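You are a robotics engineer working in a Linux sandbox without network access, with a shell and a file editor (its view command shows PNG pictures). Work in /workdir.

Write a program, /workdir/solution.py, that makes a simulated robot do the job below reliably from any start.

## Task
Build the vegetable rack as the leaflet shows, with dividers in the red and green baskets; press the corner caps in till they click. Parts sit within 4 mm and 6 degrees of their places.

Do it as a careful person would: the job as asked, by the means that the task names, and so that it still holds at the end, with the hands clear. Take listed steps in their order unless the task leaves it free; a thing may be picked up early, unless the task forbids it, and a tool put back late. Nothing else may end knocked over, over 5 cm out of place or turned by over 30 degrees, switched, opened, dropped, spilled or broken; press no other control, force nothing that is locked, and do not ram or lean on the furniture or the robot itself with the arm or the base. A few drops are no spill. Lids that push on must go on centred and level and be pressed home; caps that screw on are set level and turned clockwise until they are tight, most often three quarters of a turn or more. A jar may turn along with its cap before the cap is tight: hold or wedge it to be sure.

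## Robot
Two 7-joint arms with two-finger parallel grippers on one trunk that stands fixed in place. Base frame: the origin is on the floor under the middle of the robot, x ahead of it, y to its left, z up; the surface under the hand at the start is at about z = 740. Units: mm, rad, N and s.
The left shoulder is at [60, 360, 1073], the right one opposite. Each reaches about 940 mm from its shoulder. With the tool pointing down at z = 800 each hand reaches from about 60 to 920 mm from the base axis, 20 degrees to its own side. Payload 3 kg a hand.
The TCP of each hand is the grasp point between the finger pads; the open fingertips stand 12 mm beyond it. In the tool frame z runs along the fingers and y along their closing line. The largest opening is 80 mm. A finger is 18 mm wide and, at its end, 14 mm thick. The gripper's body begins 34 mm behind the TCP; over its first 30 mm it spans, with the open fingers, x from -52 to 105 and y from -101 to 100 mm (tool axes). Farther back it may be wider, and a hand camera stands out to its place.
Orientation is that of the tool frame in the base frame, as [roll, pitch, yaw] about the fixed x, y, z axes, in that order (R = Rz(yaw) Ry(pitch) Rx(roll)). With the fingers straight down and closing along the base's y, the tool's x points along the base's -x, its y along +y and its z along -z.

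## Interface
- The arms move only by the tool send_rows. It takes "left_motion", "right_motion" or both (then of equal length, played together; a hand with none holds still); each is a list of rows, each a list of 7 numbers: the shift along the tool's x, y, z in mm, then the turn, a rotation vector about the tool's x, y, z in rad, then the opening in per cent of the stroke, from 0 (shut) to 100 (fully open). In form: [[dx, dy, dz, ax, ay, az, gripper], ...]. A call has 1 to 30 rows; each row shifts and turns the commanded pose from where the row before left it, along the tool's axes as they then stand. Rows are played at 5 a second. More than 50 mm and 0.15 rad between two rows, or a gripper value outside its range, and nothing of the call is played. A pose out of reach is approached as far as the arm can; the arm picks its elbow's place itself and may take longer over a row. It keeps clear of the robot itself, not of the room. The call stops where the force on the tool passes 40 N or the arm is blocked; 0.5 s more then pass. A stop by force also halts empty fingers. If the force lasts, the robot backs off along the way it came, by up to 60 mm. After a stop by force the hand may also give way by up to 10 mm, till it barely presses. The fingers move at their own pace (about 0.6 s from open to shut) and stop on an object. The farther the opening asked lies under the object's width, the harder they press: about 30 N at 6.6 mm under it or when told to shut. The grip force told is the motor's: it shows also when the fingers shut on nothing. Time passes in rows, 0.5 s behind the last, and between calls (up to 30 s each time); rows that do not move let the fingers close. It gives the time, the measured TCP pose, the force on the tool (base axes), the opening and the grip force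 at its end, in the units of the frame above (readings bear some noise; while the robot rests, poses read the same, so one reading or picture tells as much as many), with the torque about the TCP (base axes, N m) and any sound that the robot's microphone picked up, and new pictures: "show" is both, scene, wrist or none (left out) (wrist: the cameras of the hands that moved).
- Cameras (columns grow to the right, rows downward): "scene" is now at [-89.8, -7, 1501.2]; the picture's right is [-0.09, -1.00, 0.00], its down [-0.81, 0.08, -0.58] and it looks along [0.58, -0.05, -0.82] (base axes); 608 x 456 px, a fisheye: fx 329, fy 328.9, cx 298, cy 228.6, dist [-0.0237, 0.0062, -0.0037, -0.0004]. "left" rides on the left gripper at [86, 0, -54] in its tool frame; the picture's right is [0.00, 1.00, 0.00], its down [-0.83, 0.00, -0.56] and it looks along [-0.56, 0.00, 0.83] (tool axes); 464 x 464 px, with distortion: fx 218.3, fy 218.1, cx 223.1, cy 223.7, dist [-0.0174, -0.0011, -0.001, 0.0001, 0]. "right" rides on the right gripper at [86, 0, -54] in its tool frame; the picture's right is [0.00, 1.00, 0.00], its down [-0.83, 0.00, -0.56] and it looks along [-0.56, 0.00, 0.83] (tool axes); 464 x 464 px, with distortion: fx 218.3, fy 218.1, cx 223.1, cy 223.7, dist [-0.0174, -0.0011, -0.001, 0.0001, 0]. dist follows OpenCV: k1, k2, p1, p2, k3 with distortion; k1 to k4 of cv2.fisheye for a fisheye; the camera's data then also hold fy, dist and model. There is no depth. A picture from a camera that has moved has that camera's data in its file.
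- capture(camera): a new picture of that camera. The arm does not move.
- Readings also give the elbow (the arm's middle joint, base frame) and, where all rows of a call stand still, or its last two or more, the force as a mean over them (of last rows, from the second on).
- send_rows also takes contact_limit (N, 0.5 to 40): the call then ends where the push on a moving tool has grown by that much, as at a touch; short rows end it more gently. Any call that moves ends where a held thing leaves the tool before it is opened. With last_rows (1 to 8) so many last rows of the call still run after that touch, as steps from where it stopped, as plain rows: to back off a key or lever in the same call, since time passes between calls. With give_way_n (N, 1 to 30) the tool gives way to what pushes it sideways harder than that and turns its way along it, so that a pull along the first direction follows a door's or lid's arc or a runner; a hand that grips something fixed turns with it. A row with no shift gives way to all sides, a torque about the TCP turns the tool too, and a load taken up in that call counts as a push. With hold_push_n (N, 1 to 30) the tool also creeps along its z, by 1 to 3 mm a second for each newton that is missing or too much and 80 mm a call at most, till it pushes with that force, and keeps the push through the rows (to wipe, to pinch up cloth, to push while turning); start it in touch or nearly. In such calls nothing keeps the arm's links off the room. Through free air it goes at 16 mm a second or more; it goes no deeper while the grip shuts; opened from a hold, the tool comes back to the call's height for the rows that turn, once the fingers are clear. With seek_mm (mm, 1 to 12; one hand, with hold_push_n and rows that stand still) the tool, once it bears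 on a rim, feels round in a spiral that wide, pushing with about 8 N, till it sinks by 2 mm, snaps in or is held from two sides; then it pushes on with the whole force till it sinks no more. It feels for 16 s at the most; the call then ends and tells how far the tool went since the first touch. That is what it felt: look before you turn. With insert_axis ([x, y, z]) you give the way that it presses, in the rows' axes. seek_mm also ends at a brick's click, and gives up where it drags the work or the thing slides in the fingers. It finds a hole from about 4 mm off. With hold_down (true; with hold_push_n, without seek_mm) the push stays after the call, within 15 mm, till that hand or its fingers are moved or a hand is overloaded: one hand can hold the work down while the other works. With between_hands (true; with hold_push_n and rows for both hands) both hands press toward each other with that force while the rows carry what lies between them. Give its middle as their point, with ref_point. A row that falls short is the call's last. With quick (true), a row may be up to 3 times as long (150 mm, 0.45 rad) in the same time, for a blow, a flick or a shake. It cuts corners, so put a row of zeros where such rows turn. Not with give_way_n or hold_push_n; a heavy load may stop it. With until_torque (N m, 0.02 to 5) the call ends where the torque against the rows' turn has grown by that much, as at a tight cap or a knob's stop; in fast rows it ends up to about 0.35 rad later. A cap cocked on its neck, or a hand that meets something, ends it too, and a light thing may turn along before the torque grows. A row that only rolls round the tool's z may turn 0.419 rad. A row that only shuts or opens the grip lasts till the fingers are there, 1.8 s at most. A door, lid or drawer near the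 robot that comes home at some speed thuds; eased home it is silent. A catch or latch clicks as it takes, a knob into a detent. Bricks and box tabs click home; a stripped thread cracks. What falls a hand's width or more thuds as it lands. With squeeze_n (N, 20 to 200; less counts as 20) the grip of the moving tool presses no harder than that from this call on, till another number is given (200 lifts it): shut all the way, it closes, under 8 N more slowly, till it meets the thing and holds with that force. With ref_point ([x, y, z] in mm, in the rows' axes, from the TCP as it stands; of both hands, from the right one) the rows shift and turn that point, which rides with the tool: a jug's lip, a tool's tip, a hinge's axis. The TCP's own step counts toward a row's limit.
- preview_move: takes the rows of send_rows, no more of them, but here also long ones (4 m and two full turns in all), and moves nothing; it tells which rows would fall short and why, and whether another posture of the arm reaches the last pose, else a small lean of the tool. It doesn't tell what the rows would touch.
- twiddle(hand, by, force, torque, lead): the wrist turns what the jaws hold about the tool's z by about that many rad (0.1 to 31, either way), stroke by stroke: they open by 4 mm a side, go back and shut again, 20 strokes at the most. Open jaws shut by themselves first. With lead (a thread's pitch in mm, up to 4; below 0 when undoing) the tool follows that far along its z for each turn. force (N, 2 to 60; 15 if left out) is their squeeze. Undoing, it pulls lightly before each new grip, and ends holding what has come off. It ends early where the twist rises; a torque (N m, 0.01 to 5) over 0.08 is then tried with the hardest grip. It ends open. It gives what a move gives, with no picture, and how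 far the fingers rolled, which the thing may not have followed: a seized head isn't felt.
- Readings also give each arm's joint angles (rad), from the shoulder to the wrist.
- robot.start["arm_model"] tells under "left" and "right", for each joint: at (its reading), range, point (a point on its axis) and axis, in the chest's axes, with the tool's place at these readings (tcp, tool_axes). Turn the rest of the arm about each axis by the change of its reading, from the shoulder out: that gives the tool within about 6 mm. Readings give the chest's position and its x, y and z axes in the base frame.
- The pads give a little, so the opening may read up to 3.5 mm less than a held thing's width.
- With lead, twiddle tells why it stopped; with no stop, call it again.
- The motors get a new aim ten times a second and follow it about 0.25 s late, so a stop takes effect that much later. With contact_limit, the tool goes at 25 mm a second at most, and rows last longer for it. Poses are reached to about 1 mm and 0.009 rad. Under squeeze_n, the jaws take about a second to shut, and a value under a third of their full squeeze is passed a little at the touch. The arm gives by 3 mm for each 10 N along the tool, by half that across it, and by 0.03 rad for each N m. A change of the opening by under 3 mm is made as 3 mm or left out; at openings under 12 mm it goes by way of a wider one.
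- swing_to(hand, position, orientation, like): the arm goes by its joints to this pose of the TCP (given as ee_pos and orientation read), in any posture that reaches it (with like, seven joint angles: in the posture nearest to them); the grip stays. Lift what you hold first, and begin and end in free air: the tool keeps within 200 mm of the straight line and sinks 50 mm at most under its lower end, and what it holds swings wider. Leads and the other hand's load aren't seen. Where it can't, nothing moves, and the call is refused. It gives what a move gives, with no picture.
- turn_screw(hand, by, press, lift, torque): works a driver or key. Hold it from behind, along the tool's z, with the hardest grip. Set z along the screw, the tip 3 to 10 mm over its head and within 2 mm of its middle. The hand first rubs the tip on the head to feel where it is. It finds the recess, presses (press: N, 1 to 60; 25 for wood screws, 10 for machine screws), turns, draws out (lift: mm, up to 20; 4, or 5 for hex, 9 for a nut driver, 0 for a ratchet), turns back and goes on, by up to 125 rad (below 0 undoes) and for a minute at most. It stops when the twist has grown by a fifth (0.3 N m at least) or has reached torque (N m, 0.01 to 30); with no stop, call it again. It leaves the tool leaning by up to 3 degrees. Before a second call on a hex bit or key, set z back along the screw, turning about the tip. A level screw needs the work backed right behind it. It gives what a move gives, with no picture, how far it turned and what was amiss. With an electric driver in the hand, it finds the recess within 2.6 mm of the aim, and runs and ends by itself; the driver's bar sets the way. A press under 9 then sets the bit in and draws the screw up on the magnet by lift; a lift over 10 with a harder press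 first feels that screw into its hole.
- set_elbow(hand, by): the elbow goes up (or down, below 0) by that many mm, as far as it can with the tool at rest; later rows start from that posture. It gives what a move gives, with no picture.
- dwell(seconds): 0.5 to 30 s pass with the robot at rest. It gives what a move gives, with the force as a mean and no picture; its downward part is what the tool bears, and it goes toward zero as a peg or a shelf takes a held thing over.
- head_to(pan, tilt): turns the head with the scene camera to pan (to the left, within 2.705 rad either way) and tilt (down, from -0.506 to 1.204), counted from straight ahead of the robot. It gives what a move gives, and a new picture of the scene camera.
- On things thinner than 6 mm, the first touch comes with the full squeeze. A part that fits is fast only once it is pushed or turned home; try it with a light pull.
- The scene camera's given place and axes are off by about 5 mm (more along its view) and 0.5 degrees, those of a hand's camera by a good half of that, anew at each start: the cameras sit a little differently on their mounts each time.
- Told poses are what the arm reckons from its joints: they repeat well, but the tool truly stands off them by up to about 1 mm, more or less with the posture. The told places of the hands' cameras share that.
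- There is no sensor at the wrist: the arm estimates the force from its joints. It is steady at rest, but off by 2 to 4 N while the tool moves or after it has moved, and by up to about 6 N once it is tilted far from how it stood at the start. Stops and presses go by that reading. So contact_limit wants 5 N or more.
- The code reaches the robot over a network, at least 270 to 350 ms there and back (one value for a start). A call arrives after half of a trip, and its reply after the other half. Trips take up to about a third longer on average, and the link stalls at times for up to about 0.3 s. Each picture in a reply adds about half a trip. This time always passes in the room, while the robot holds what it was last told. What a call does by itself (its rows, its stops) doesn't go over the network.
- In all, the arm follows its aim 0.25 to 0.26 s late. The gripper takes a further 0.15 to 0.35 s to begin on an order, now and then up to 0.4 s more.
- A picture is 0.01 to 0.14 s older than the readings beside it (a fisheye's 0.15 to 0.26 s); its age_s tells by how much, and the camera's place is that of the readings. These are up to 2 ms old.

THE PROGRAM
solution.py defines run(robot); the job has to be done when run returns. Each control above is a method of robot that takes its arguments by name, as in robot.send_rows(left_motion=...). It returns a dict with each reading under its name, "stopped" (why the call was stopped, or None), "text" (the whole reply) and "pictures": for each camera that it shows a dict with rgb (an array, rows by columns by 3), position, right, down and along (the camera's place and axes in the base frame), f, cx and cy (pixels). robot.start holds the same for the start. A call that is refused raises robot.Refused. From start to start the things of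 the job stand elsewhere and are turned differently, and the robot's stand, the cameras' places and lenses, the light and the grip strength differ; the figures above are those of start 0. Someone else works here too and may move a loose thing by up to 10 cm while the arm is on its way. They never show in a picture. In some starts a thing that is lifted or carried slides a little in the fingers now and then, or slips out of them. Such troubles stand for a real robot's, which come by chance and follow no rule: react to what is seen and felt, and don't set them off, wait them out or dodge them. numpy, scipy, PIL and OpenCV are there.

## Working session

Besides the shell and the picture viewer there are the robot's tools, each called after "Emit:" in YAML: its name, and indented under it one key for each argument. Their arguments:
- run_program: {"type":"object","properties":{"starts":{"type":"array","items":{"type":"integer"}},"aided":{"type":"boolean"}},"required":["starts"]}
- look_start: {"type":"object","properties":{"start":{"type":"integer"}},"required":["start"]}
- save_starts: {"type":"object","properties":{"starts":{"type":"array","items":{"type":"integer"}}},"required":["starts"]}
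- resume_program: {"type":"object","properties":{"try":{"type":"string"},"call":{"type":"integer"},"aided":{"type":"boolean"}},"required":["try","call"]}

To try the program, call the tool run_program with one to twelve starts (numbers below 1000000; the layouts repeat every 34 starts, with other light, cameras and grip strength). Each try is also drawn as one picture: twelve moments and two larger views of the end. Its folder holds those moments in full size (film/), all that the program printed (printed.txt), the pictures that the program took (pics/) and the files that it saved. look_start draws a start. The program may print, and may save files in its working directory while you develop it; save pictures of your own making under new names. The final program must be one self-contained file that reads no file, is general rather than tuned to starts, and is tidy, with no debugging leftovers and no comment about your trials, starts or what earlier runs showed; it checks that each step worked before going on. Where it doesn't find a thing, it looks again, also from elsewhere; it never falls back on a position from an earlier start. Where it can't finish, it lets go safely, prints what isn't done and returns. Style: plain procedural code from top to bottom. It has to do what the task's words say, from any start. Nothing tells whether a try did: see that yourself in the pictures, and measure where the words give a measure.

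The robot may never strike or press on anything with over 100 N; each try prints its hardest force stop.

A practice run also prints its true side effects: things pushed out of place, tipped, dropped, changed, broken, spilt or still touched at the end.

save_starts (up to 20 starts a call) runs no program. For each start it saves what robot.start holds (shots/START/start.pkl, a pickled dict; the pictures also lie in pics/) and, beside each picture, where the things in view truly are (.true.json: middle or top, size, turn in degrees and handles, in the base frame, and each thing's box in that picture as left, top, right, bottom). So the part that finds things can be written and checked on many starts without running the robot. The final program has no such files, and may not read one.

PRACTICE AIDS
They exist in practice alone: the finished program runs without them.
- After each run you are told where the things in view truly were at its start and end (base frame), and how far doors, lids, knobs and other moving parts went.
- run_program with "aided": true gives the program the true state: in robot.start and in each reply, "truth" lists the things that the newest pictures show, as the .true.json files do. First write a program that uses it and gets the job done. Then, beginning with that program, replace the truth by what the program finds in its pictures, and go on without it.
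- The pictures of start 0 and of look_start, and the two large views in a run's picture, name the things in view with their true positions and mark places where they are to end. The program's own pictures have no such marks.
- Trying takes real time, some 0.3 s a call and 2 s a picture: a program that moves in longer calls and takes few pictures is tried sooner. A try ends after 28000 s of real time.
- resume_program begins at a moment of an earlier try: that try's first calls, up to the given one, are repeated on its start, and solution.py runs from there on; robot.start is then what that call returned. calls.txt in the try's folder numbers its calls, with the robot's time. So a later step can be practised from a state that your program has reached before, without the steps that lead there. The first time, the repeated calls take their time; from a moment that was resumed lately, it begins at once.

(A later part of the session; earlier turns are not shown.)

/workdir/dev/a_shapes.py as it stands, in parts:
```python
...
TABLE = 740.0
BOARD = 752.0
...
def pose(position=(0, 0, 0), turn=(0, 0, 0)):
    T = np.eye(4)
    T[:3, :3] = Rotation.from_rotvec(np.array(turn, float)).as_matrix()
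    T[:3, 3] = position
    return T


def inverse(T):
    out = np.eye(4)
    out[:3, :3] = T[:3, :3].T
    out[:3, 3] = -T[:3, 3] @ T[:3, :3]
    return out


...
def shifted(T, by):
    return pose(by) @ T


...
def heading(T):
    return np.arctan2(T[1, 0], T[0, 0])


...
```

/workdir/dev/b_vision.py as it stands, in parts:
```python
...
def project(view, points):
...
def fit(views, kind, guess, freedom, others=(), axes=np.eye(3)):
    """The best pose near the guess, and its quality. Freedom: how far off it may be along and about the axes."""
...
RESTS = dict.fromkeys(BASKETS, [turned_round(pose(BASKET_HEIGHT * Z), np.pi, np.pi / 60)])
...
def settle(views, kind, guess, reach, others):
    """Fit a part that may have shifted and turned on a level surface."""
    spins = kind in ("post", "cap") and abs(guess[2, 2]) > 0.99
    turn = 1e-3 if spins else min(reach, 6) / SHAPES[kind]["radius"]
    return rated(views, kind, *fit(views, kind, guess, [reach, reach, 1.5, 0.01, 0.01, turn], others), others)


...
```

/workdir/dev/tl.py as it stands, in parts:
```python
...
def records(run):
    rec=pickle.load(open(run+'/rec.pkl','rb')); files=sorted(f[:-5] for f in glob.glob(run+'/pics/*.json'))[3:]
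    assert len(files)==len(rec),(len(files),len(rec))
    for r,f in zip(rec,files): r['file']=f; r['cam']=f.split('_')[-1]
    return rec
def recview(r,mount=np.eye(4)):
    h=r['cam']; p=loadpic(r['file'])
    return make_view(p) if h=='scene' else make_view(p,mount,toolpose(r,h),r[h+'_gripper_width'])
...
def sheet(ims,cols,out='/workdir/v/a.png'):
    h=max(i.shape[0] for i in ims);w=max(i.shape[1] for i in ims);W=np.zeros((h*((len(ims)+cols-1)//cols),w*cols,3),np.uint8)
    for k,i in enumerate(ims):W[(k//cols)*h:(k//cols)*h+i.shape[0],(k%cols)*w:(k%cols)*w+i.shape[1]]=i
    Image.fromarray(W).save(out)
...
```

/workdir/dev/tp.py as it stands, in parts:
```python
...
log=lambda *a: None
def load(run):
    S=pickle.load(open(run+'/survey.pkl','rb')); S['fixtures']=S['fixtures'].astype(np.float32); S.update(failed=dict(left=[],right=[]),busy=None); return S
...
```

Emit:
run_program:
  starts: [37,48,49,50,51,52,54,64]
  aided: true

```text
start 37: the program ran to its end; ended at 848 s after 364 calls; force stops 0; side effects: none; picture: runs/014_start37/film.png
truly, at the start (base frame, mm): yellow rack basket middle [855.0, 355.0, 777.0], turned -85.0 degrees; green rack basket middle [874.0, -264.0, 777.0], turned 136.0 degrees; rack post middle [685.0, 170.0, 800.0], turned -90.0 degrees; rack post middle [685.0, 235.0, 800.0], turned -90.0 degrees; rack post middle [615.0, 170.0, 800.0], turned -90.0 degrees; rack post middle [615.0, 235.0, 800.0], turned -90.0 degrees; rack post middle [685.0, -130.0, 800.0], turned -90.0 degrees; rack post middle [685.0, -195.0, 800.0], turned -90.0 degrees; rack post middle [615.0, -130.0, 800.0], turned -90.0 degrees; rack post middle [615.0, -195.0, 800.0], turned -90.0 degrees; basket divider middle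 [650.0, 95.0, 780.0], turned -90.0 degrees; basket divider middle [650.0, 45.0, 780.0], turned -90.0 degrees; basket divider middle [650.0, -5.0, 780.0], turned -90.0 degrees; basket divider middle [650.0, -55.0, 780.0], turned -90.0 degrees; corner cap middle [739.0, 398.0, 765.0], turned 149.0 degrees; corner cap middle [640.0, 375.0, 765.0], turned 36.0 degrees
truly, at the end (base frame, mm): yellow rack basket middle [820.0, 20.0, 895.0], turned -90.0 degrees; green rack basket middle [820.0, 19.0, 1005.0], turned 90.0 degrees; rack post middle [761.0, 122.0, 950.0], turned -89.0 degrees; rack post middle [762.0, 122.0, 840.0], turned -104.0 degrees; rack post middle [878.0, 123.0, 950.0], turned -75.0 degrees; rack post middle [878.0, 123.0, 840.0], turned -75.0 degrees; rack post middle [763.0, -84.0, 950.0], turned -89.0 degrees; rack post middle [762.0, -84.0, 840.0], turned -89.0 degrees; rack post middle [879.0, -83.0, 950.0], turned -75.0 degrees; rack post middle [878.0, -83.0, 840.0], turned -75.0 degrees; basket divider middle [823.0, 54.0, 1034.0], turned -90.0 degrees; basket divider middle [821.0, 56.0, 792.0], turned -90.0 degrees; basket divider middle [820.0, -16.0, 792.0], turned -90.0 degrees; basket divider middle [820.0, -17.0, 1012.0], turned -89.0 degrees; corner cap middle [878.0, 122.0, 1032.0], turned 16.0 degrees; corner cap middle [762.0, 122.0, 1032.0], turned 82.0 degrees
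Trying again, as the left arm stopped: out of reach.
The rack is built; 4 clicks were heard.

start 48: the program ran to its end; ended at 771 s after 348 calls; force stops 0; side effects: none; picture: runs/014_start48/film.png
truly, at the start (base frame, mm): yellow rack basket middle [595.0, 357.0, 777.0], turned -83.0 degrees; green rack basket middle [607.0, -312.0, 777.0], turned 58.0 degrees; rack post middle [435.0, 170.0, 800.0], turned -90.0 degrees; rack post middle [435.0, 235.0, 800.0], turned -90.0 degrees; rack post middle [365.0, 170.0, 800.0], turned -90.0 degrees; rack post middle [365.0, 235.0, 800.0], turned -90.0 degrees; rack post middle [435.0, -130.0, 800.0], turned -90.0 degrees; rack post middle [435.0, -195.0, 800.0], turned -90.0 degrees; rack post middle [365.0, -130.0, 800.0], turned -90.0 degrees; rack post middle [365.0, -195.0, 800.0], turned -90.0 degrees; basket divider middle [400.0, 95.0, 780.0], turned -90.0 degrees; basket divider middle [400.0, 45.0, 780.0], turned -90.0 degrees; basket divider middle [400.0, -5.0, 780.0], turned -90.0 degrees; basket divider middle [400.0, -55.0, 780.0], turned -90.0 degrees; corner cap middle [340.0, 275.0, 765.0], turned 174.0 degrees; corner cap middle [305.0, 322.0, 753.0], turned -131.0 degrees
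truly, at the end (base frame, mm): yellow rack basket middle [571.0, 19.0, 895.0], turned -90.0 degrees; green rack basket middle [571.0, 19.0, 1005.0], turned 89.0 degrees; rack post middle [512.0, -83.0, 840.0], turned -91.0 degrees; rack post middle [513.0, 123.0, 840.0], turned -77.0 degrees; rack post middle [514.0, 123.0, 950.0], turned -10.0 degrees; rack post middle [628.0, -84.0, 950.0], turned -91.0 degrees; rack post middle [630.0, 122.0, 950.0], turned -90.0 degrees; rack post middle [513.0, -83.0, 950.0], turned -76.0 degrees; basket divider middle [573.0, 56.0, 1012.0], turned -90.0 degrees; basket divider middle [570.0, 55.0, 792.0], turned -90.0 degrees; basket divider middle [572.0, -17.0, 1012.0], turned -91.0 degrees; corner cap middle [513.0, -83.0, 1032.0], turned -157.0 degrees; corner cap middle [514.0, 123.0, 1032.0], turned -161.0 degrees; corner cap middle [630.0, 122.0, 1032.0], turned -59.0 degrees; corner cap middle [629.0, -84.0, 1032.0], turned -12.0 degrees; chai holder middle [430.0, 840.0, 749.0], turned -90.0 degrees
Trying again, as the right arm stopped: stopped in row 5 (right hand): the held thing left the tool; the commanded pose is now the measured one.
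Trying again, as the right arm stopped: stopped in row 3 (right hand): the held thing left the tool; the commanded pose is now the measured one.
The rack is built; 4 clicks were heard.

start 49: the program ran to its end; ended at 709 s after 312 calls; force stops 0; side effects: none; picture: runs/014_start49/film.png
truly, at the start (base frame, mm): yellow rack basket middle [670.0, 245.0, 777.0], turned -90.0 degrees; green rack basket middle [718.0, -282.0, 777.0], turned -164.0 degrees; rack post middle [535.0, 120.0, 800.0], turned -90.0 degrees; rack post middle [535.0, 185.0, 800.0], turned -90.0 degrees; rack post middle [465.0, 120.0, 800.0], turned -90.0 degrees; rack post middle [465.0, 185.0, 800.0], turned -90.0 degrees; rack post middle [535.0, -180.0, 800.0], turned -90.0 degrees; rack post middle [535.0, -245.0, 800.0], turned -90.0 degrees; rack post middle [465.0, -180.0, 800.0], turned -90.0 degrees; rack post middle [465.0, -245.0, 800.0], turned -90.0 degrees; basket divider middle [500.0, 45.0, 780.0], turned -90.0 degrees; basket divider middle [500.0, -5.0, 780.0], turned -90.0 degrees; basket divider middle [500.0, -55.0, 780.0], turned -90.0 degrees; basket divider middle [500.0, -105.0, 780.0], turned -90.0 degrees; corner cap middle [422.0, 155.0, 765.0], turned 116.0 degrees; corner cap middle [770.0, 121.0, 753.0], turned 68.0 degrees
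truly, at the end (base frame, mm): yellow rack basket middle [673.0, -31.0, 895.0], turned -90.0 degrees; green rack basket middle [673.0, -31.0, 1005.0], turned -90.0 degrees; rack post middle [731.0, 72.0, 950.0], turned -90.0 degrees; rack post middle [731.0, 72.0, 840.0], turned -90.0 degrees; rack post middle [615.0, 72.0, 950.0], turned -75.0 degrees; rack post middle [615.0, 72.0, 840.0], turned -90.0 degrees; rack post middle [615.0, -134.0, 950.0], turned -91.0 degrees; rack post middle [614.0, -134.0, 840.0], turned -90.0 degrees; basket divider middle [673.0, 5.0, 1012.0], turned -91.0 degrees; basket divider middle [673.0, 6.0, 792.0], turned -90.0 degrees; basket divider middle [672.0, -67.0, 792.0], turned -91.0 degrees; basket divider middle [673.0, -67.0, 1012.0], turned -91.0 degrees; corner cap middle [732.0, 72.0, 1032.0], turned 131.0 degrees; corner cap middle [616.0, 72.0, 1032.0], turned 97.0 degrees; corner cap middle [615.0, -134.0, 1032.0], turned -68.0 degrees; corner cap middle [731.0, -134.0, 1032.0], turned 4.0 degrees
The rack is built; 4 clicks were heard.

start 50: the program ran to its end; ended at 678 s after 307 calls; force stops 0; side effects: none; picture: runs/014_start50/film.png
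truly, at the start (base frame, mm): yellow rack basket middle [520.0, 295.0, 777.0], turned -90.0 degrees; green rack basket middle [526.0, -306.0, 777.0], turned 88.0 degrees; rack post middle [385.0, 170.0, 800.0], turned -90.0 degrees; rack post middle [385.0, 235.0, 800.0], turned -90.0 degrees; rack post middle [315.0, 170.0, 800.0], turned -90.0 degrees; rack post middle [315.0, 235.0, 800.0], turned -90.0 degrees; rack post middle [385.0, -130.0, 800.0], turned -90.0 degrees; rack post middle [385.0, -195.0, 800.0], turned -90.0 degrees; rack post middle [315.0, -130.0, 800.0], turned -90.0 degrees; rack post middle [315.0, -195.0, 800.0], turned -90.0 degrees; basket divider middle [350.0, 95.0, 780.0], turned -90.0 degrees; basket divider middle [350.0, 45.0, 780.0], turned -90.0 degrees; basket divider middle [350.0, -5.0, 780.0], turned -90.0 degrees; basket divider middle [350.0, -55.0, 780.0], turned -90.0 degrees; corner cap middle [397.0, 354.0, 765.0], turned 135.0 degrees; corner cap middle [256.0, 321.0, 753.0], turned 21.0 degrees
truly, at the end (base frame, mm): yellow rack basket middle [519.0, 21.0, 895.0], turned -91.0 degrees; green rack basket middle [519.0, 21.0, 1005.0], turned 90.0 degrees; rack post middle [463.0, 125.0, 840.0], turned -91.0 degrees; rack post middle [462.0, 125.0, 950.0], turned -125.0 degrees; rack post middle [460.0, -81.0, 840.0], turned -92.0 degrees; rack post middle [461.0, -81.0, 950.0], turned -57.0 degrees; basket divider middle [519.0, 57.0, 1012.0], turned -90.0 degrees; basket divider middle [520.0, -15.0, 1012.0], turned -90.0 degrees; corner cap middle [578.0, 124.0, 1032.0], turned 120.0 degrees; corner cap middle [576.0, -82.0, 1032.0], turned -99.0 degrees; corner cap middle [460.0, -81.0, 1032.0], turned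 129.0 degrees; corner cap middle [462.0, 125.0, 1032.0], turned 26.0 degrees; enamel tumbler middle [545.0, 735.0, 778.0], turned -90.0 degrees; chai holder middle [380.0, 840.0, 749.0], turned -90.0 degrees
The rack is built; 4 clicks were heard.

start 51: the program ran to its end; ended at 617 s after 288 calls; force stops 0; side effects: none; picture: runs/014_start51/film.png
truly, at the start (base frame, mm): yellow rack basket middle [520.0, 245.0, 777.0], turned -90.0 degrees; green rack basket middle [540.0, -391.0, 777.0], turned 100.0 degrees; rack post middle [385.0, 120.0, 800.0], turned -90.0 degrees; rack post middle [385.0, 185.0, 800.0], turned -90.0 degrees; rack post middle [315.0, 120.0, 800.0], turned -90.0 degrees; rack post middle [315.0, 185.0, 800.0], turned -90.0 degrees; rack post middle [385.0, -180.0, 800.0], turned -90.0 degrees; rack post middle [385.0, -245.0, 800.0], turned -90.0 degrees; rack post middle [315.0, -180.0, 800.0], turned -90.0 degrees; rack post middle [315.0, -245.0, 800.0], turned -90.0 degrees; basket divider middle [350.0, 45.0, 780.0], turned -90.0 degrees; basket divider middle [350.0, -5.0, 780.0], turned -90.0 degrees; basket divider middle [350.0, -55.0, 780.0], turned -90.0 degrees; basket divider middle [350.0, -105.0, 780.0], turned -90.0 degrees; corner cap middle [398.0, 286.0, 765.0], turned -104.0 degrees; corner cap middle [253.0, 140.0, 753.0], turned 131.0 degrees
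truly, at the end (base frame, mm): yellow rack basket middle [521.0, -30.0, 895.0], turned -89.0 degrees; green rack basket middle [522.0, -30.0, 1005.0], turned 90.0 degrees; rack post middle [463.0, 72.0, 840.0], turned -90.0 degrees; rack post middle [578.0, 73.0, 840.0], turned -89.0 degrees; rack post middle [578.0, 74.0, 950.0], turned -89.0 degrees; rack post middle [462.0, 73.0, 950.0], turned -119.0 degrees; rack post middle [464.0, -134.0, 840.0], turned -90.0 degrees; rack post middle [465.0, -133.0, 950.0], turned -75.0 degrees; basket divider middle [521.0, 7.0, 1012.0], turned -89.0 degrees; basket divider middle [522.0, 6.0, 792.0], turned -90.0 degrees; basket divider middle [521.0, -66.0, 792.0], turned -89.0 degrees; basket divider middle [522.0, -65.0, 1012.0], turned -89.0 degrees; corner cap middle [579.0, 74.0, 1032.0], turned -134.0 degrees; corner cap middle [463.0, 73.0, 1032.0], turned 71.0 degrees; corner cap middle [580.0, -132.0, 1032.0], turned 111.0 degrees; corner cap middle [442.0, -274.0, 765.0], turned 1.0 degrees
Trying again, as the cap wasn't seen where it had been.
Stopped, as no grip gets a cap to its place. Not done: caps on the green basket.

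start 52: the program ran to its end; ended at 652 s after 296 calls; force stops 0; side effects: none; picture: runs/014_start52/film.png
truly, at the start (base frame, mm): yellow rack basket middle [566.0, 322.0, 777.0], turned -93.0 degrees; green rack basket middle [563.0, -372.0, 777.0], turned -135.0 degrees; rack post middle [385.0, 120.0, 800.0], turned -90.0 degrees; rack post middle [385.0, 185.0, 800.0], turned -90.0 degrees; rack post middle [315.0, 120.0, 800.0], turned -90.0 degrees; rack post middle [315.0, 185.0, 800.0], turned -90.0 degrees; rack post middle [385.0, -180.0, 800.0], turned -90.0 degrees; rack post middle [385.0, -245.0, 800.0], turned -90.0 degrees; rack post middle [315.0, -180.0, 800.0], turned -90.0 degrees; rack post middle [315.0, -245.0, 800.0], turned -90.0 degrees; basket divider middle [350.0, 45.0, 780.0], turned -90.0 degrees; basket divider middle [350.0, -5.0, 780.0], turned -90.0 degrees; basket divider middle [350.0, -55.0, 780.0], turned -90.0 degrees; basket divider middle [350.0, -105.0, 780.0], turned -90.0 degrees; corner cap middle [566.0, 152.0, 765.0], turned 118.0 degrees; corner cap middle [316.0, 295.0, 765.0], turned -96.0 degrees
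truly, at the end (base frame, mm): yellow rack basket middle [521.0, -31.0, 895.0], turned -90.0 degrees; green rack basket middle [522.0, -31.0, 1005.0], turned -90.0 degrees; rack post middle [462.0, 72.0, 840.0], turned -89.0 degrees; rack post middle [578.0, 73.0, 840.0], turned -90.0 degrees; rack post middle [579.0, 73.0, 950.0], turned -75.0 degrees; rack post middle [463.0, 72.0, 950.0], turned -119.0 degrees; rack post middle [463.0, -134.0, 840.0], turned -90.0 degrees; rack post middle [464.0, -134.0, 950.0], turned -75.0 degrees; basket divider middle [521.0, 5.0, 1012.0], turned -89.0 degrees; basket divider middle [520.0, 5.0, 792.0], turned -90.0 degrees; basket divider middle [522.0, -67.0, 1012.0], turned -90.0 degrees; corner cap middle [463.0, 71.0, 1032.0], turned 90.0 degrees; corner cap middle [465.0, -135.0, 1032.0], turned -139.0 degrees; corner cap middle [579.0, 72.0, 1032.0], turned 173.0 degrees; corner cap middle [581.0, -134.0, 1032.0], turned -94.0 degrees; chai holder middle [380.0, 790.0, 749.0], turned -90.0 degrees
The rack is built; 4 clicks were heard.

start 54: the program ran to its end; ended at 718 s after 324 calls; force stops 0; side effects: none; picture: runs/014_start54/film.png
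truly, at the start (base frame, mm): yellow rack basket middle [554.0, 350.0, 777.0], turned 98.0 degrees; green rack basket middle [611.0, -319.0, 777.0], turned 48.0 degrees; rack post middle [435.0, 170.0, 800.0], turned -90.0 degrees; rack post middle [435.0, 235.0, 800.0], turned -90.0 degrees; rack post middle [365.0, 170.0, 800.0], turned -90.0 degrees; rack post middle [365.0, 235.0, 800.0], turned -90.0 degrees; rack post middle [435.0, -130.0, 800.0], turned -90.0 degrees; rack post middle [435.0, -195.0, 800.0], turned -90.0 degrees; rack post middle [365.0, -130.0, 800.0], turned -90.0 degrees; rack post middle [365.0, -195.0, 800.0], turned -90.0 degrees; basket divider middle [400.0, 95.0, 780.0], turned -90.0 degrees; basket divider middle [400.0, 45.0, 780.0], turned -90.0 degrees; basket divider middle [400.0, -5.0, 780.0], turned -90.0 degrees; basket divider middle [400.0, -55.0, 780.0], turned -90.0 degrees; corner cap middle [334.0, 285.0, 765.0], turned 159.0 degrees; corner cap middle [305.0, 338.0, 751.0], turned -54.0 degrees
truly, at the end (base frame, mm): yellow rack basket middle [569.0, 18.0, 895.0], turned 90.0 degrees; green rack basket middle [569.0, 17.0, 1005.0], turned 90.0 degrees; rack post middle [626.0, -85.0, 840.0], turned -105.0 degrees; rack post middle [512.0, 122.0, 840.0], turned -90.0 degrees; rack post middle [510.0, -84.0, 840.0], turned -91.0 degrees; rack post middle [628.0, 121.0, 840.0], turned -91.0 degrees; rack post middle [511.0, 121.0, 950.0], turned -60.0 degrees; rack post middle [626.0, -86.0, 950.0], turned -90.0 degrees; rack post middle [628.0, 120.0, 950.0], turned -90.0 degrees; rack post middle [510.0, -85.0, 950.0], turned -76.0 degrees; basket divider middle [569.0, 53.0, 1012.0], turned -90.0 degrees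; basket divider middle [569.0, 54.0, 792.0], turned -91.0 degrees; basket divider middle [569.0, -19.0, 1012.0], turned -90.0 degrees; corner cap middle [627.0, -86.0, 1032.0], turned 55.0 degrees; corner cap middle [511.0, -85.0, 1032.0], turned 147.0 degrees; corner cap middle [627.0, 120.0, 1032.0], turned 18.0 degrees
The rack is built; 4 clicks were heard.

start 64: the program ran to its end; ended at 637 s after 289 calls; force stops 0; side effects: none; picture: runs/014_start64/film.png
truly, at the start (base frame, mm): yellow rack basket middle [570.0, 245.0, 777.0], turned -90.0 degrees; green rack basket middle [671.0, -309.0, 776.0], turned -28.0 degrees; rack post middle [435.0, 120.0, 800.0], turned -90.0 degrees; rack post middle [435.0, 185.0, 800.0], turned -90.0 degrees; rack post middle [365.0, 120.0, 800.0], turned -90.0 degrees; rack post middle [365.0, 185.0, 800.0], turned -90.0 degrees; rack post middle [435.0, -180.0, 800.0], turned -90.0 degrees; rack post middle [435.0, -245.0, 800.0], turned -90.0 degrees; rack post middle [365.0, -180.0, 800.0], turned -90.0 degrees; rack post middle [365.0, -245.0, 800.0], turned -90.0 degrees; basket divider middle [400.0, 45.0, 780.0], turned -90.0 degrees; basket divider middle [400.0, -5.0, 780.0], turned -90.0 degrees; basket divider middle [400.0, -55.0, 780.0], turned -90.0 degrees; basket divider middle [400.0, -105.0, 780.0], turned -90.0 degrees; corner cap middle [330.0, 251.0, 765.0], turned 15.0 degrees; corner cap middle [430.0, 348.0, 765.0], turned -91.0 degrees
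truly, at the end (base frame, mm): yellow rack basket middle [572.0, -30.0, 895.0], turned -90.0 degrees; green rack basket middle [573.0, -30.0, 1005.0], turned 90.0 degrees; rack post middle [631.0, 73.0, 950.0], turned -90.0 degrees; rack post middle [514.0, -133.0, 950.0], turned -91.0 degrees; rack post middle [515.0, 73.0, 950.0], turned -90.0 degrees; rack post middle [513.0, -133.0, 840.0], turned -90.0 degrees; rack post middle [630.0, 73.0, 840.0], turned -90.0 degrees; rack post middle [514.0, 74.0, 840.0], turned -75.0 degrees; basket divider middle [573.0, 7.0, 1012.0], turned -90.0 degrees; basket divider middle [573.0, -66.0, 1012.0], turned -90.0 degrees; corner cap middle [515.0, 74.0, 1032.0], turned -45.0 degrees; corner cap middle [631.0, 73.0, 1032.0], turned -106.0 degrees; corner cap middle [514.0, -132.0, 1032.0], turned -133.0 degrees; corner cap middle [630.0, -133.0, 1032.0], turned -49.0 degrees; chai holder middle [430.0, 790.0, 749.0], turned -90.0 degrees
The rack is built; 4 clicks were heard.
```

```bash
cd /workdir/dev && python3 sm.py 014 | cut -c1-230 | grep -v "FIND\|DOWN post (0, 0) False"
```

```text
014_start37 cpu 161.681322368 real 887.0740058422089 {'CAL': 0.85, 'PRE': 0.66, 'HELD': 0.69, 'RACK': 0.76, 'HOME': 0.25}
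   65: NOTE search cap [736.7 397.93 763.83] [(np.float64(0.8), array([739.35, 397.95, 763.78]), np.float64(1.0)), (np.float64(0.76), array([739.2 , 397.63, 763.62]), np.float64(1.0)), (np.float64(
   158: HOME post 0.27 [ 0.12 0.04 -0.44] [-0. 0. 0.] 0.68 | err [ 0.21 -0.22 -0.46] tilt 0/0
   184: HOME post 0.43 [-0.25 0.41 -0.53] [-0. -0. -0.] 0.72 | err [-1.62 -0.37 -0.54] tilt 0/0
   259: HOME post 0.25 [ 0.24 0.03 -0.16] [ 0. 0. -0.] 0.65 | err [ 0.95 -0.28 -0.18] tilt 0/0
   266: HOME post 0.49 [ 0.04 0.3 -0.24] [-0. -0. -0.] 0.59 | err [ 0.69 -0.07 -0.25] tilt 0/0
   285: HOME post 0.36 [-0.02 0.25 -0.04] [-0. 0. -0.] 0.7 | err [-1.49 -0.71 -0.05] tilt 0/0
   321: HELD divider 0.98 [ 4.85 0.75 -5.12] [ 0. 0.07 -0. ] | err [-4.98 -0.2 5.6 ] tilt 4/0
   329: DOWN divider (0, 0) True 20.1
   335: HOME divider 0.76 [-3.23 -0.43 -2.31] [ 0. -0. -0.] 0.64 | err [ -6.72 0.29 -24.33] tilt 0/23
   397: PREVIEW 17 left hand would fall short: row 16 (row 16: joint 1 at its end (1 is at the shoulder); short by 6.0 mm and 0.0 rad; another posture of the arm reaches the last pose)
   399: PREVIEW 20 left hand would fall short: row 18, 19, 20 (row 18: joint 1 at its end (1 is at the shoulder); short by 23.0 mm and 0.157 rad; another posture of the arm reaches the last pose)
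014_start48 cpu 167.863772377 real 861.2650511264801 {'CAL': 0.83, 'PRE': 0.68, 'HELD': 0.72, 'RACK': 0.74, 'HOME': 0.5}
   112: HOME post 0.58 [0.11 0.33 1.03] [-0. 0. 0.] 0.88 | err [0.13 0.3 1.03] tilt 0/0
   243: 177 r 18 t 401.9 [435.8, -129.9, 979.4] [3.14, ] stopped in row 5 (right hand): the held thing left the tool; the commanded pose is now the measured one
   244: HITCH the right arm stopped: stopped in row 5 (right hand): the held thing left the tool; the commanded pose is now the measured one
   251: NOTE search post [ 435.9 -129.81 960.4 ] [(np.float64(0.86), array([ 475.44, -164.36, 767.33]), np.float64(0.18)), (np.float64(0.86), array([ 475.34, -164.4 , 767.71]), np.float64(0.18)), (n
   259: NOTE rack 0.75 [-0.75 1.44 -0.01] | err [ 0.04 0.03 -0.01] tilt 0/0
   271: RACK yellow 0.74 [ 0.58 -4.91 -1.61] -0.0 | err [ 0.6 -4.89 -1.61] tilt 0/0
   278: HOME post 0.5 [-2.32 -1.81 1.4 ] [-0. 0. 0.] 0.73 | err [-0.56 -2.84 -1.4 ] tilt 0/0
   323: HELD divider 0.94 [ 0.41 -0.45 23.42] [-0. 0.01 -0. ] | err [-0.76 -0.74 1.58] tilt 1/0
   383: 288 r 17 t 647.6 [441.3, -337.1, 863.4] [3.138, ] stopped in row 3 (right hand): the held thing left the tool; the commanded pose is now the measured one
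   384: HITCH the right arm stopped: stopped in row 3 (right hand): the held thing left the tool; the commanded pose is now the measured one
   391: NOTE search cap [ 441.3 -337.04 849.4 ] [(np.float64(0.86), array([ 439.55, -339.87, 763.54]), np.float64(1.0)), (np.float64(0.83), array([ 439.93, -339.94, 773.7 ]), np.float64(-1.0)), (np.
   399: NOTE rack 0.85 [ 0.57 0.76 -0.28] | err [ 0.39 -0.12 -0.28] tilt 0/0
014_start49 cpu 160.551896011 real 815.2400884628296 {'CAL': 0.72, 'PRE': 0.7, 'HELD': 0.45, 'RACK': 0.78, 'HOME': 0.56}
   64: NOTE search cap [775.88 127.04 750.94] [(np.float64(0.74), array([770.32, 121.28, 752.01]), np.float64(1.0)), (np.float64(0.74), array([770.35, 121.32, 762.94]), np.float64(-1.0)), (np.float
   75: HELD divider 0.45 [ 1.03 -0.08 1.52] [-0. 0.04 0. ] | err [-0.31 0.87 -1.53] tilt 2/0
   182: HELD post 0.55 [ 0.1 0.02 -0.32] [-0. 0. -0.] | err [ 0.01 -0.6 1.02] tilt 0/1
   263: HOME post 0.56 [ 0.47 -0.4 0.24] [0. 0. 0.] 0.67 | err [ 0.02 -1.29 0.24] tilt 0/0
014_start50 cpu 160.632232268 real 766.3413324356079 {'CAL': 0.8, 'PRE': 0.68, 'HELD': 0.56, 'RACK': 0.81, 'HOME': 0.39}
   64: NOTE search cap [ 248.97 -174.95 752.7 ] [(np.float64(0.74), array([ 249.34, -173.32, 751.86]), np.float64(-0.0)), (np.float64(0.69), array([ 249.29, -173.26, 751.08]), np.float64(-0.03)), (
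   137: HOME post 0.45 [0.61 0.37 0.22] [0. 0. 0.] 0.87 | err [0.5 0.16 0.21] tilt 0/0
   221: HELD post 0.56 [ 0.02 0.33 -0.39] [0. 0.01 0. ] | err [ 0.66 1.93 -0.41] tilt 1/1
   229: HOME post 0.56 [-0.75 -1.91 2.99] [-0. -0. -0.] 0.68 | err [-0.89 0.24 2.99] tilt 0/0
   292: HELD divider 0.92 [0.84 0.47 4.22] [0. 0.03 0. ] | err [ 0.49 1.05 -4.02] tilt 2/0
   342: PREVIEW 11 right hand would fall short: row 11 (row 11: the arm would meet the robot's body; short by 28.0 mm and 0.0 rad; no clear posture reaches the last pose from here; it does with the 
   383: HOME cap 0.39 [-0.46 0.18 -0.01] [-0. -0. -0.] 0.93 | err [-115.55 2.61 -0.51] tilt 0/0
   412: HOME cap 0.61 [ 2.38 -0.98 3.27] [ 0. 0. -0.] 0.78 | err [-116.12 -2.27 2.77] tilt 0/0
014_start51 cpu 157.964268725 real 790.3343999385834 {'CAL': 0.73, 'PRE': 0.01, 'HELD': 0.67, 'RACK': 0.78, 'HOME': 0.62}
   125: DOWN post (0, 0) True 12.8
   382: PRE cap 0.01 [-0.44 -0.44 -0.06] | err [ 37.1 -291.56 -266.39] tilt 0/0
   389: NOTE search cap [ 500.53 -218.12 764.17] [(np.float64(0.8), array([ 443.95, -272.27, 766.44]), np.float64(-0.93)), (np.float64(0.8), array([ 443.96, -272.37, 766.49]), np.float64(-0.92)), (n
014_start52 cpu 154.307563857 real 805.8437271118164 {'CAL': 0.87, 'PRE': 0.72, 'HELD': 0.79, 'RACK': 0.83, 'HOME': 0.53}
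   67: HELD divider 0.97 [0.48 0.13 3.03] [ 0. 0. -0.] | err [ 1.44 -0.14 -2.03] tilt 0/1
   125: DOWN post (0, 0) True 12.6
   237: HELD post 0.87 [-3.29 -0.8 1.19] [-0. 0.03 -0. ] | err [ 1.96 1.65 -1.46] tilt 2/1
   249: HOME post 0.53 [-0.1 0.37 0.22] [-0. 0. 0.] 0.79 | err [ 0.86 -0.32 0.22] tilt 0/0
   322: PREVIEW 10 right hand would fall short: row 8, 9 (row 8: the arm would meet the other arm; short by 17.0 mm and 0.07 rad; another posture of the arm reaches the last pose)
014_start54 cpu 158.609736302 real 845.0627200603485 {'CAL': 0.88, 'PRE': 0.63, 'HELD': 0.73, 'RACK': 0.83, 'HOME': 0.49}
   65: NOTE search cap [305.55 336.56 750.98] [(np.float64(0.7), array([306.04, 337.83, 750.51]), np.float64(0.47)), (np.float64(0.68), array([306.1 , 337.79, 748.85]), np.float64(0.47)), (np.float
   75: HELD divider 0.93 [ 1.92 0.21 -5.01] [ 0. -0.01 -0. ] | err [-1.32 0.29 3.81] tilt 1/0
   83: DOWN divider (0, 0) True 4.9
   103: DOWN divider (0, 0) True 42.1
   106: HELD divider 0.98 [-2.42 -0.42 4.26] [ 0. 0. -0.01] | err [ 0.49 0.31 -5.32] tilt 0/2
   114: DOWN divider (0, 0) True -3.1
   241: HOME post 0.52 [-0.27 0.36 0.22] [-0. -0. 0.] 0.68 | err [-0.88 0.11 0.22] tilt 0/0
   277: HOME post 0.49 [ 0.22 -0.22 -0.13] [-0. 0. -0.] 0.52 | err [ 0.48 0.89 -0.13] tilt 0/0
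   381: HELD cap 0.86 [0.34 0.68 3.55] [ 0. 0.02 -0. ] | err [ 178.16 -163.94 301.95] tilt 1/0
   415: PREVIEW 11 right hand would fall short: row 9, 10, 11 (row 9: the arm would meet the other arm; short by 72.0 mm and 0.175 rad; another posture of the arm reaches the last pose)
   417: PREVIEW 11 right hand would fall short: row 9, 10, 11 (row 9: the arm would meet the other arm; short by 46.0 mm and 0.017 rad; another posture of the arm reaches the last pose)
   419: PREVIEW 11 right hand would fall short: row 9, 10, 11 (row 9: the arm would meet the other arm; short by 6.0 mm and 0.017 rad; another posture of the arm reaches the last pose)
014_start64 cpu 153.889901818 real 760.819611787796 {'CAL': 0.83, 'PRE': 0.7, 'HELD': 0.71, 'RACK': 0.87, 'HOME': 0.68}
   67: HELD divider 0.98 [0.41 0.89 4.32] [-0. 0.01 -0. ] | err [ 2.48 1.83 -3.71] tilt 1/0
   71: DOWN divider (0, 0) True -3.4
```

```bash
cd /workdir/dev && cat >> tp.py <<'E'
def events(run,tag,kind):
    """(log line, record) of each tagged look"""
    R={r['n']:r for r in records(run)}; n=None; out=[]
    for l in open(run+'/log.txt'):
        w=l.split()
        if w and w[0].isdigit() and w[1]=='capture': n=int(w[0])
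        if w[:2]==[tag,kind]: out.append((l.strip(),R[n]))
    return out
E
cat > t22.py <<'E'
from tp import *
ims=[]
for run,ks in (('37',[3,2]),('54',[0,1]),('49',[0]),('48',[2])):
    run='/workdir/runs/014_start'+run; cell=load(run); E=events(run,'HELD','divider')
    for k in ks:
        l,r=E[k]; print(l); v=recview(r,cell['mounts'][r['cam']])
        ims.append(cv2.resize(v['rgb'].clip(0,255).astype(np.uint8)[20:420,130:330],None,fx=1.2,fy=1.8,interpolation=cv2.INTER_CUBIC))
sheet(ims,6)
E
python3 t22.py; sed -n 312,335p ../runs/014_start37/log.txt | cut -c1-140; sed -n 389p ../runs/014_start51/log.txt
```

```text
HELD divider 0.88 [ 0.29 -0.03 -0.45] [ 0. -0. -0.] | err [-5.92 -0.1   5.88] tilt 0/4
HELD divider 0.98 [ 4.85  0.75 -5.12] [ 0.    0.07 -0.  ] | err [-4.98 -0.2   5.6 ] tilt 4/0
HELD divider 0.93 [ 1.92  0.21 -5.01] [ 0.   -0.01 -0.  ] | err [-1.32  0.29  3.81] tilt 1/0
HELD divider 0.91 [ 0.3   0.79 -0.54] [0. 0. 0.] | err [-1.55  0.89  4.49] tilt 0/1
HELD divider 0.45 [ 1.03 -0.08  1.52] [-0.    0.04  0.  ] | err [-0.31  0.87 -1.53] tilt 2/0
HELD divider 0.94 [ 0.41 -0.45 23.42] [-0.    0.01 -0.  ] | err [-0.76 -0.74  1.58] tilt 1/0
232 r 2  t 577.4 [331.5, -669.9, 1152.5] [3.14, 0.002, 2.646] F [1.8, -1.8, -0.9] w 31.8 q [-0.95 -0.47  0.08  2.33  0.04  1.27 -0.39]
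235 l 25  t 584.1 [626.1, 95.3, 852.1] [-3.142, 0.148, -3.136] F [0.5, 0.6, 0.2] w 24.1 q [ 1.01  0.58 -0.56  2.02  0.45  0.53  0.17]
236 capture left taken
PRE divider 0.98 [-0.74  0.77 -0.12] | err [0.27 0.67 0.1 ] tilt 0/0
237 l 1  t 585.9 [625.2, 95.4, 835.8] [-3.14, 0.148, -3.138] F [-2.5, -0.9, -0.1] w 24.1 q [ 0.99  0.61 -0.54  2.02  0.47  0.5   0.15]
238 l 10 9 t 588.8 [625.5, 95.6, 787.1] [-3.14, 0.155, -3.127] F [-1.0, -0.4, 2.3] w 24.1 q [ 0.95  0.72 -0.48  1.98  0.56  0.42  0.11]
239 l 1  t 590.2 [625.5, 95.2, 787.4] [-3.14, 0.155, -3.131] F [-0.8, -1.9, 3.8] w 3.6 q [ 0.95  0.72 -0.48  1.98  0.56  0.42  0.1 ]
240 l 17  t 594.5 [792.6, 54.8, 1093.3] [3.141, 0.148, -3.129] F [-0.5, -0.7, 1.6] w 3.6 q [ 0.67  0.92 -0.62  0.75  0.44  1.43  0.28]
241 capture left taken
HELD divider 0.98 [ 4.85  0.75 -5.12] [ 0.    0.07 -0.  ] | err [-4.98 -0.2   5.6 ] tilt 4/0
RACK green 0.81 [3.26 0.3  0.24] -0.0 | err [ 0.58 -0.41  0.22] tilt 0/0
242 l 1  t 596.8 [800.9, 54.9, 1073.8] [3.135, 0.22, -3.129] F [0.4, -1.7, 0.3] w 3.6 q [ 0.74  0.87 -0.65  0.93  0.42  1.25  0.26]
243 capture left taken
HELD divider 0.88 [ 0.29 -0.03 -0.45] [ 0. -0. -0.] | err [-5.92 -0.1   5.88] tilt 0/4
RACK green 0.78 [ 0.3  -0.19  0.  ] -0.0 | err [ 0.89 -0.57 -0.01] tilt 0/0
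244 l 1  t 598.9 [800.9, 55.0, 1069.9] [3.134, 0.22, -3.14] F [-2.2, 0.1, 2.0] w 3.6 q [ 0.74  0.87 -0.64  0.94  0.42  1.24  0.25]
245 l 17 8 t 602.4 [801.8, 54.3, 1032.7] [-3.135, 0.234, -3.136] F [-2.5, -0.1, 2.3] w 3.6 q [ 0.77  0.86 -0.63  1.06  0.42  1.12  0.24] sto
DOWN divider (0, 0) True 20.1
246 l 10 18 t 604.6 [801.9, 55.0, 1030.9] [-3.141, 0.234, -3.138] F [-1.8, 0.6, 3.9] w 3.6 q [ 0.77  0.87 -0.62  1.06  0.41  1.12  0.24] sto
PUSH 18.3 0
247 l 1  t 606.1 [802.1, 55.3, 1029.8] [3.142, 0.215, -3.138] F [-1.2, -0.7, 2.5] w 23.5 q [ 0.75  0.88 -0.61  1.03  0.42  1.15  0.24]
248 l 2  t 607.3 [801.7, 55.2, 1084.1] [3.142, 0.217, -3.138] F [-0.7, -1.8, 1.1] w 23.5 q [ 0.71  0.87 -0.61  0.89  0.4   1.28  0.26]
249 capture left taken
HOME divider 0.76 [-3.23 -0.43 -2.31] [ 0. -0. -0.] 0.64 | err [ -6.72   0.29 -24.33] tilt 0/23
NOTE search cap [ 500.53 -218.12  764.17] [(np.float64(0.8), array([ 443.95, -272.27,  766.44]), np.float64(-0.93)), (np.float64(0.8), array([ 443.96, -272.37,  766.49]), np.float64(-0.92)), (np.float64(0.79), array([ 443.77, -272.1 ,  766.73]), np.float64(-0.93))] | err [ -19.57 -345.48 -266.95] tilt 22/0
```

View /workdir/v/a.png

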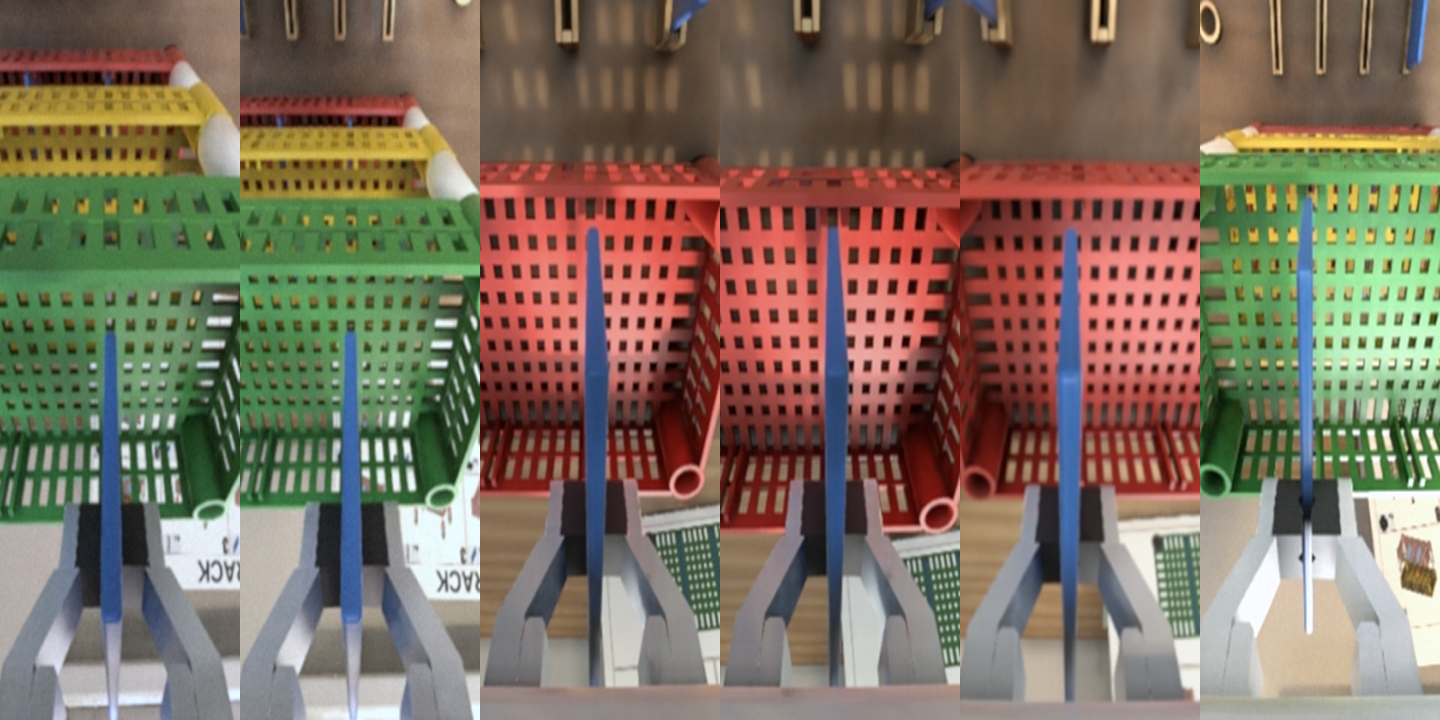

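```bash
cd /workdir/dev && cat > t23.py <<'E'
from tp import *
def after(run,line,k=3):
    L=open(run+'/log.txt').read().split('\n'); n=[int(l.split()[0]) for l in L[:line] if l.split()[1:2]==['capture']][-k:]
    cell=load(run); rs=[r for r in records(run) if r['n'] in n]; return cell,rs,[recview(r,cell['mounts'][r['cam']]) for r in rs]
if __name__=='__main__':
  ims=[]
  for run,line,c in (('014_start51',389,[442,-274,765]),('014_start48',391,[440,-340,765]),('014_start49',64,[770,121,753]),('014_start50',64,[249,-173,752]),('014_start54',65,[306,338,751])):
    cell,rs,V=after('/workdir/runs/'+run,line); print(run,[(t['centre'],t['tilt']) for t in rs[1]['truth'] if 'cap' in t['name']])
    for rests in RESTS['cap']:
        best=max([settle(V,'cap',shifted(R,[*c[:2],BOARD if c[2]>760 else TABLE]),3,()) for R in rests],key=quality_of); print('  ',round(best[1],2),best[0][:3,3],best[0][2,2].round(2),end='')
    print()
    for v in V:
        u=project(v,np.array(c,float)).astype(int); ims.append(cv2.resize(v['rgb'].clip(0,255).astype(np.uint8)[u[1]-28:u[1]+28,u[0]-28:u[0]+28],None,fx=3,fy=3,interpolation=cv2.INTER_CUBIC))
  sheet(ims,6)
E
python3 t23.py; cat > t24.py <<'E'
from tp import *
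import sys
for run in sorted(glob.glob('/workdir/runs/014*')):
    cell=load(run); L=open(run+'/log.txt').read().split('\n'); R={r['n']:r for r in records(run)}; first=False
    for l in L:
        w=l.split()
        if w[1:2]==['capture']: n=int(w[0])
        if w[:2]==['PLAN','divider']: g=np.array(l[l.rindex('[')+1:-1].split(),float); first=True
        if w[:2]==['HELD','divider'] and first:
            first=False; r=R[n]; v=recview(r,cell['mounts'][r['cam']]); t=min([t for t in r['truth'] if 'divider' in t['name']],key=lambda t:np.linalg.norm(t['centre']-v['tool'][:3,3]))
            G=pose(v['tool'][:3,3],(heading(v['tool'])+np.pi)*Z); G=G@pose([-abs(g[0])*np.sign((inverse(G)@np.append(t['centre'],1))[0])*-1,0,-abs(g[2])])
            out=f"{run[-2:]} true {(inverse(v['tool'])@np.append(t['centre'],1)-(inverse(v['tool'])@G)[:,3])[:3].round(0)}"
            for fr in ([2,2,2,.02,.03,.02],[5,2,8,.02,.08,.02],[5,2,24,.02,.15,.02]):
                T,q=fit([v],'divider',G,fr,(),v['tool'][:3,:3]); out+=f" | {q:.2f} {(T[:3,3]-t['centre'])[[0,2]].round(1)} p{T[2,0]:.2f}"
            print(out)
E
python3 t24.py
```

```text
014_start51 [([579.0, 74.0, 1032.0], 0), ([463.0, 73.0, 1032.0], 0)]
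   0.54 [ 441.97 -273.68  763.93] 1.0   0.63 [ 446.06 -275.61  762.89] 0.47   0.59 [ 445.94 -278.45  764.24] 0.0   0.76 [ 441.97 -273.35  766.98] -1.0
014_start48 [([340.0, 275.0, 765.0], 0), ([305.0, 322.0, 753.0], 0)]
   0.86 [ 439.57 -339.88  763.66] 1.0   0.69 [ 445.16 -336.94  763.5 ] 0.47   0.58 [ 437.3  -337.55  764.63] -0.0   0.58 [ 441.89 -342.56  767.57] -1.0
014_start49 [([422.0, 155.0, 765.0], 0), ([770.0, 121.0, 753.0], 0)]
   0.69 [770.35 121.3  751.99] 1.0   0.45 [767.36 119.46 751.02] 0.47   0.49 [772.24 123.97 752.51] 0.0   0.52 [774.34 122.6  755.36] -1.0
014_start50 [([397.0, 354.0, 765.0], 0), ([256.0, 321.0, 753.0], 0)]
   0.4 [ 248.26 -173.52  751.98] 1.0   0.56 [ 249.41 -173.2   751.02] 0.47   0.73 [ 249.35 -173.27  751.78] -0.0   0.43 [ 249.15 -172.82  754.98] -1.0
014_start54 [([334.0, 285.0, 765.0], 0), ([305.0, 338.0, 751.0], 62)]
   0.45 [306.36 338.14 752.06] 1.0   0.69 [306.01 338.12 750.48] 0.47   0.6 [307.49 338.99 752.43] 0.0   0.5 [307.38 337.81 755.02] -1.0
37 true [1. 1. 1.] | 0.91 [0.6 0.6] p-0.01 | 0.94 [ 0.8 -0. ] p0.00 | 0.94 [ 0.8 -0.1] p0.00
37 true [-1. -1.  1.] | 0.93 [-1.   0.8] p-0.00 | 0.91 [-1.   0.8] p-0.00 | 0.91 [-1.1  1. ] p-0.00
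37 true [1. 1. 1.] | 0.87 [0.5 0.6] p-0.00 | 0.98 [-5.   5.6] p-0.07 | 0.98 [-5.   5.6] p-0.07
37 true [-2. -1.  0.] | 0.84 [-1.3 -0.1] p-0.00 | 0.80 [-2.3 -0.9] p-0.01 | 0.89 [-6.5  0.3] p-0.14
48 true [0. 0. 1.] | 0.91 [-0.1  0.8] p-0.00 | 0.91 [-0.3  0.8] p-0.00 | 0.91 [-0.1  0.3] p-0.01
48 true [ 1.  0. -1.] | 0.93 [ 0.8 -1.1] p-0.01 | 0.91 [ 0.7 -0.9] p-0.01 | 0.88 [ 0.8 -0.6] p-0.03
48 true [-0.  0. 25.] | 0.44 [-0.1 25. ] p-0.00 | 0.82 [-4.  19.5] p0.05 | 0.91 [-5.5 -5. ] p0.16
48 true [-0.  0. -1.] | 0.93 [ 0.2 -0.6] p-0.00 | 0.94 [ 0.6 -1.3] p-0.03 | 0.92 [-0.3  1.7] p-0.01
49 true [ 1. -1.  0.] | 0.41 [1.  0.2] p-0.00 | 0.46 [-0.8  0.2] p-0.03 | 0.58 [-4.1 15.8] p-0.14
49 true [1. 0. 0.] | 0.95 [0.5 0.2] p0.00 | 0.97 [ 0.4 -2.7] p-0.02 | 0.95 [ 0.1 -1.8] p-0.02
49 true [0. 0. 0.] | 0.94 [-0.5  0.2] p0.00 | 0.94 [-0.4  0.1] p0.00 | 0.86 [-0.2 -0.6] p0.00
49 true [ 1. -1.  0.] | 0.96 [-0.4 -0.1] p0.00 | 0.91 [-0.3 -0.4] p0.00 | 0.89 [ 0.1 -1.8] p-0.01
50 true [ 1. -0. -1.] | 0.98 [ 0.7 -1.5] p-0.00 | 0.98 [ 0.7 -1.6] p-0.00 | 0.98 [ 0.8 -1.9] p-0.01
50 true [-0.  0.  1.] | 0.95 [-0.6  1.3] p-0.01 | 0.93 [-0.6  1.1] p-0.01 | 0.94 [-0.3  0. ] p-0.02
50 true [ 1. -1.  0.] | 0.97 [ 0.5 -0.2] p0.00 | 0.94 [-1.   0.7] p-0.01 | 0.92 [ 0.5 -4.1] p-0.03
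50 true [ 0. -0.  0.] | 0.94 [0.4 0.3] p-0.01 | 0.94 [0.1 1.1] p-0.01 | 0.90 [0.3 0.6] p-0.01
51 true [ 1. -0. -0.] | 0.98 [ 0.8 -0.1] p-0.00 | 0.98 [0.3 1.5] p0.01 | 0.92 [-0.1 -1.1] p-0.03
51 true [ 1. -0. -1.] | 0.94 [ 0.5 -1.3] p-0.01 | 0.94 [ 0.5 -1.3] p-0.01 | 0.94 [ 0.6 -1.8] p-0.01
51 true [ 1. -0.  0.] | 0.98 [0.5 0.5] p-0.01 | 0.97 [ 0.8 -0.7] p-0.02 | 0.94 [0.2 1.5] p-0.00
51 true [-0. -1.  0.] | 0.96 [0.7 0.7] p-0.01 | 0.97 [0.5 1.2] p-0.00 | 0.96 [0.1 2.5] p0.00
52 true [2. 0. 1.] | 0.95 [0.9 0.6] p0.00 | 0.97 [ 0.9 -0.4] p0.01 | 0.99 [ 1.5 -2.2] p0.00
52 true [ 1.  0. -0.] | 0.96 [ 1. -0.] p0.00 | 0.97 [ 1.  -0.1] p0.00 | 0.97 [ 1.  -0.1] p0.00
52 true [ 1. -0.  0.] | 0.98 [1.3 0.5] p-0.00 | 0.98 [1.3 0.6] p-0.00 | 0.98 [1.3 0.7] p-0.00
52 true [ 1.  0. -0.] | 0.97 [0.9 0. ] p-0.00 | 0.96 [0.9 0.1] p-0.00 | 0.96 [0.9 0.2] p-0.00
54 true [ 1. -0. -1.] | 0.94 [ 0.3 -1. ] p-0.01 | 0.92 [ 0.7 -2.4] p-0.02 | 0.89 [ 0.2 -0.9] p-0.01
54 true [-1.  1.  0.] | 0.96 [-0.5  0.4] p-0.01 | 0.94 [-0.2 -0.7] p-0.02 | 0.88 [-2.  -0.3] p-0.04
54 true [-0. -1.  1.] | 0.97 [-0.9  1.1] p0.00 | 0.97 [-0.8  0.6] p-0.00 | 0.97 [-0.3 -1. ] p-0.01
54 true [-2.  0. -0.] | 0.95 [-0.7  0.3] p-0.00 | 0.94 [-0.8  0.8] p-0.00 | 0.93 [-1.2  2. ] p0.00
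64 true [ 3. -1.  1.] | 0.99 [1.4 0.1] p0.00 | 0.99 [ 1.7 -0.9] p-0.00 | 0.99 [1.4 0.2] p0.00
64 true [ 1. -2.  1.] | 0.96 [0.1 0.4] p0.01 | 0.95 [ 0.3 -0.2] p0.01 | 0.96 [ 0.7 -1.6] p0.00
64 true [-0. -2. -0.] | 0.95 [-0.1  0. ] p-0.01 | 0.96 [-0.2  0.1] p-0.01 | 0.96 [-0.1 -0.3] p-0.01
64 true [ 1. -1. -0.] | 0.96 [ 0.1 -0.5] p0.00 | 0.96 [ 0.3 -1.2] p-0.00 | 0.92 [ 0.8 -2.9] p-0.01
```

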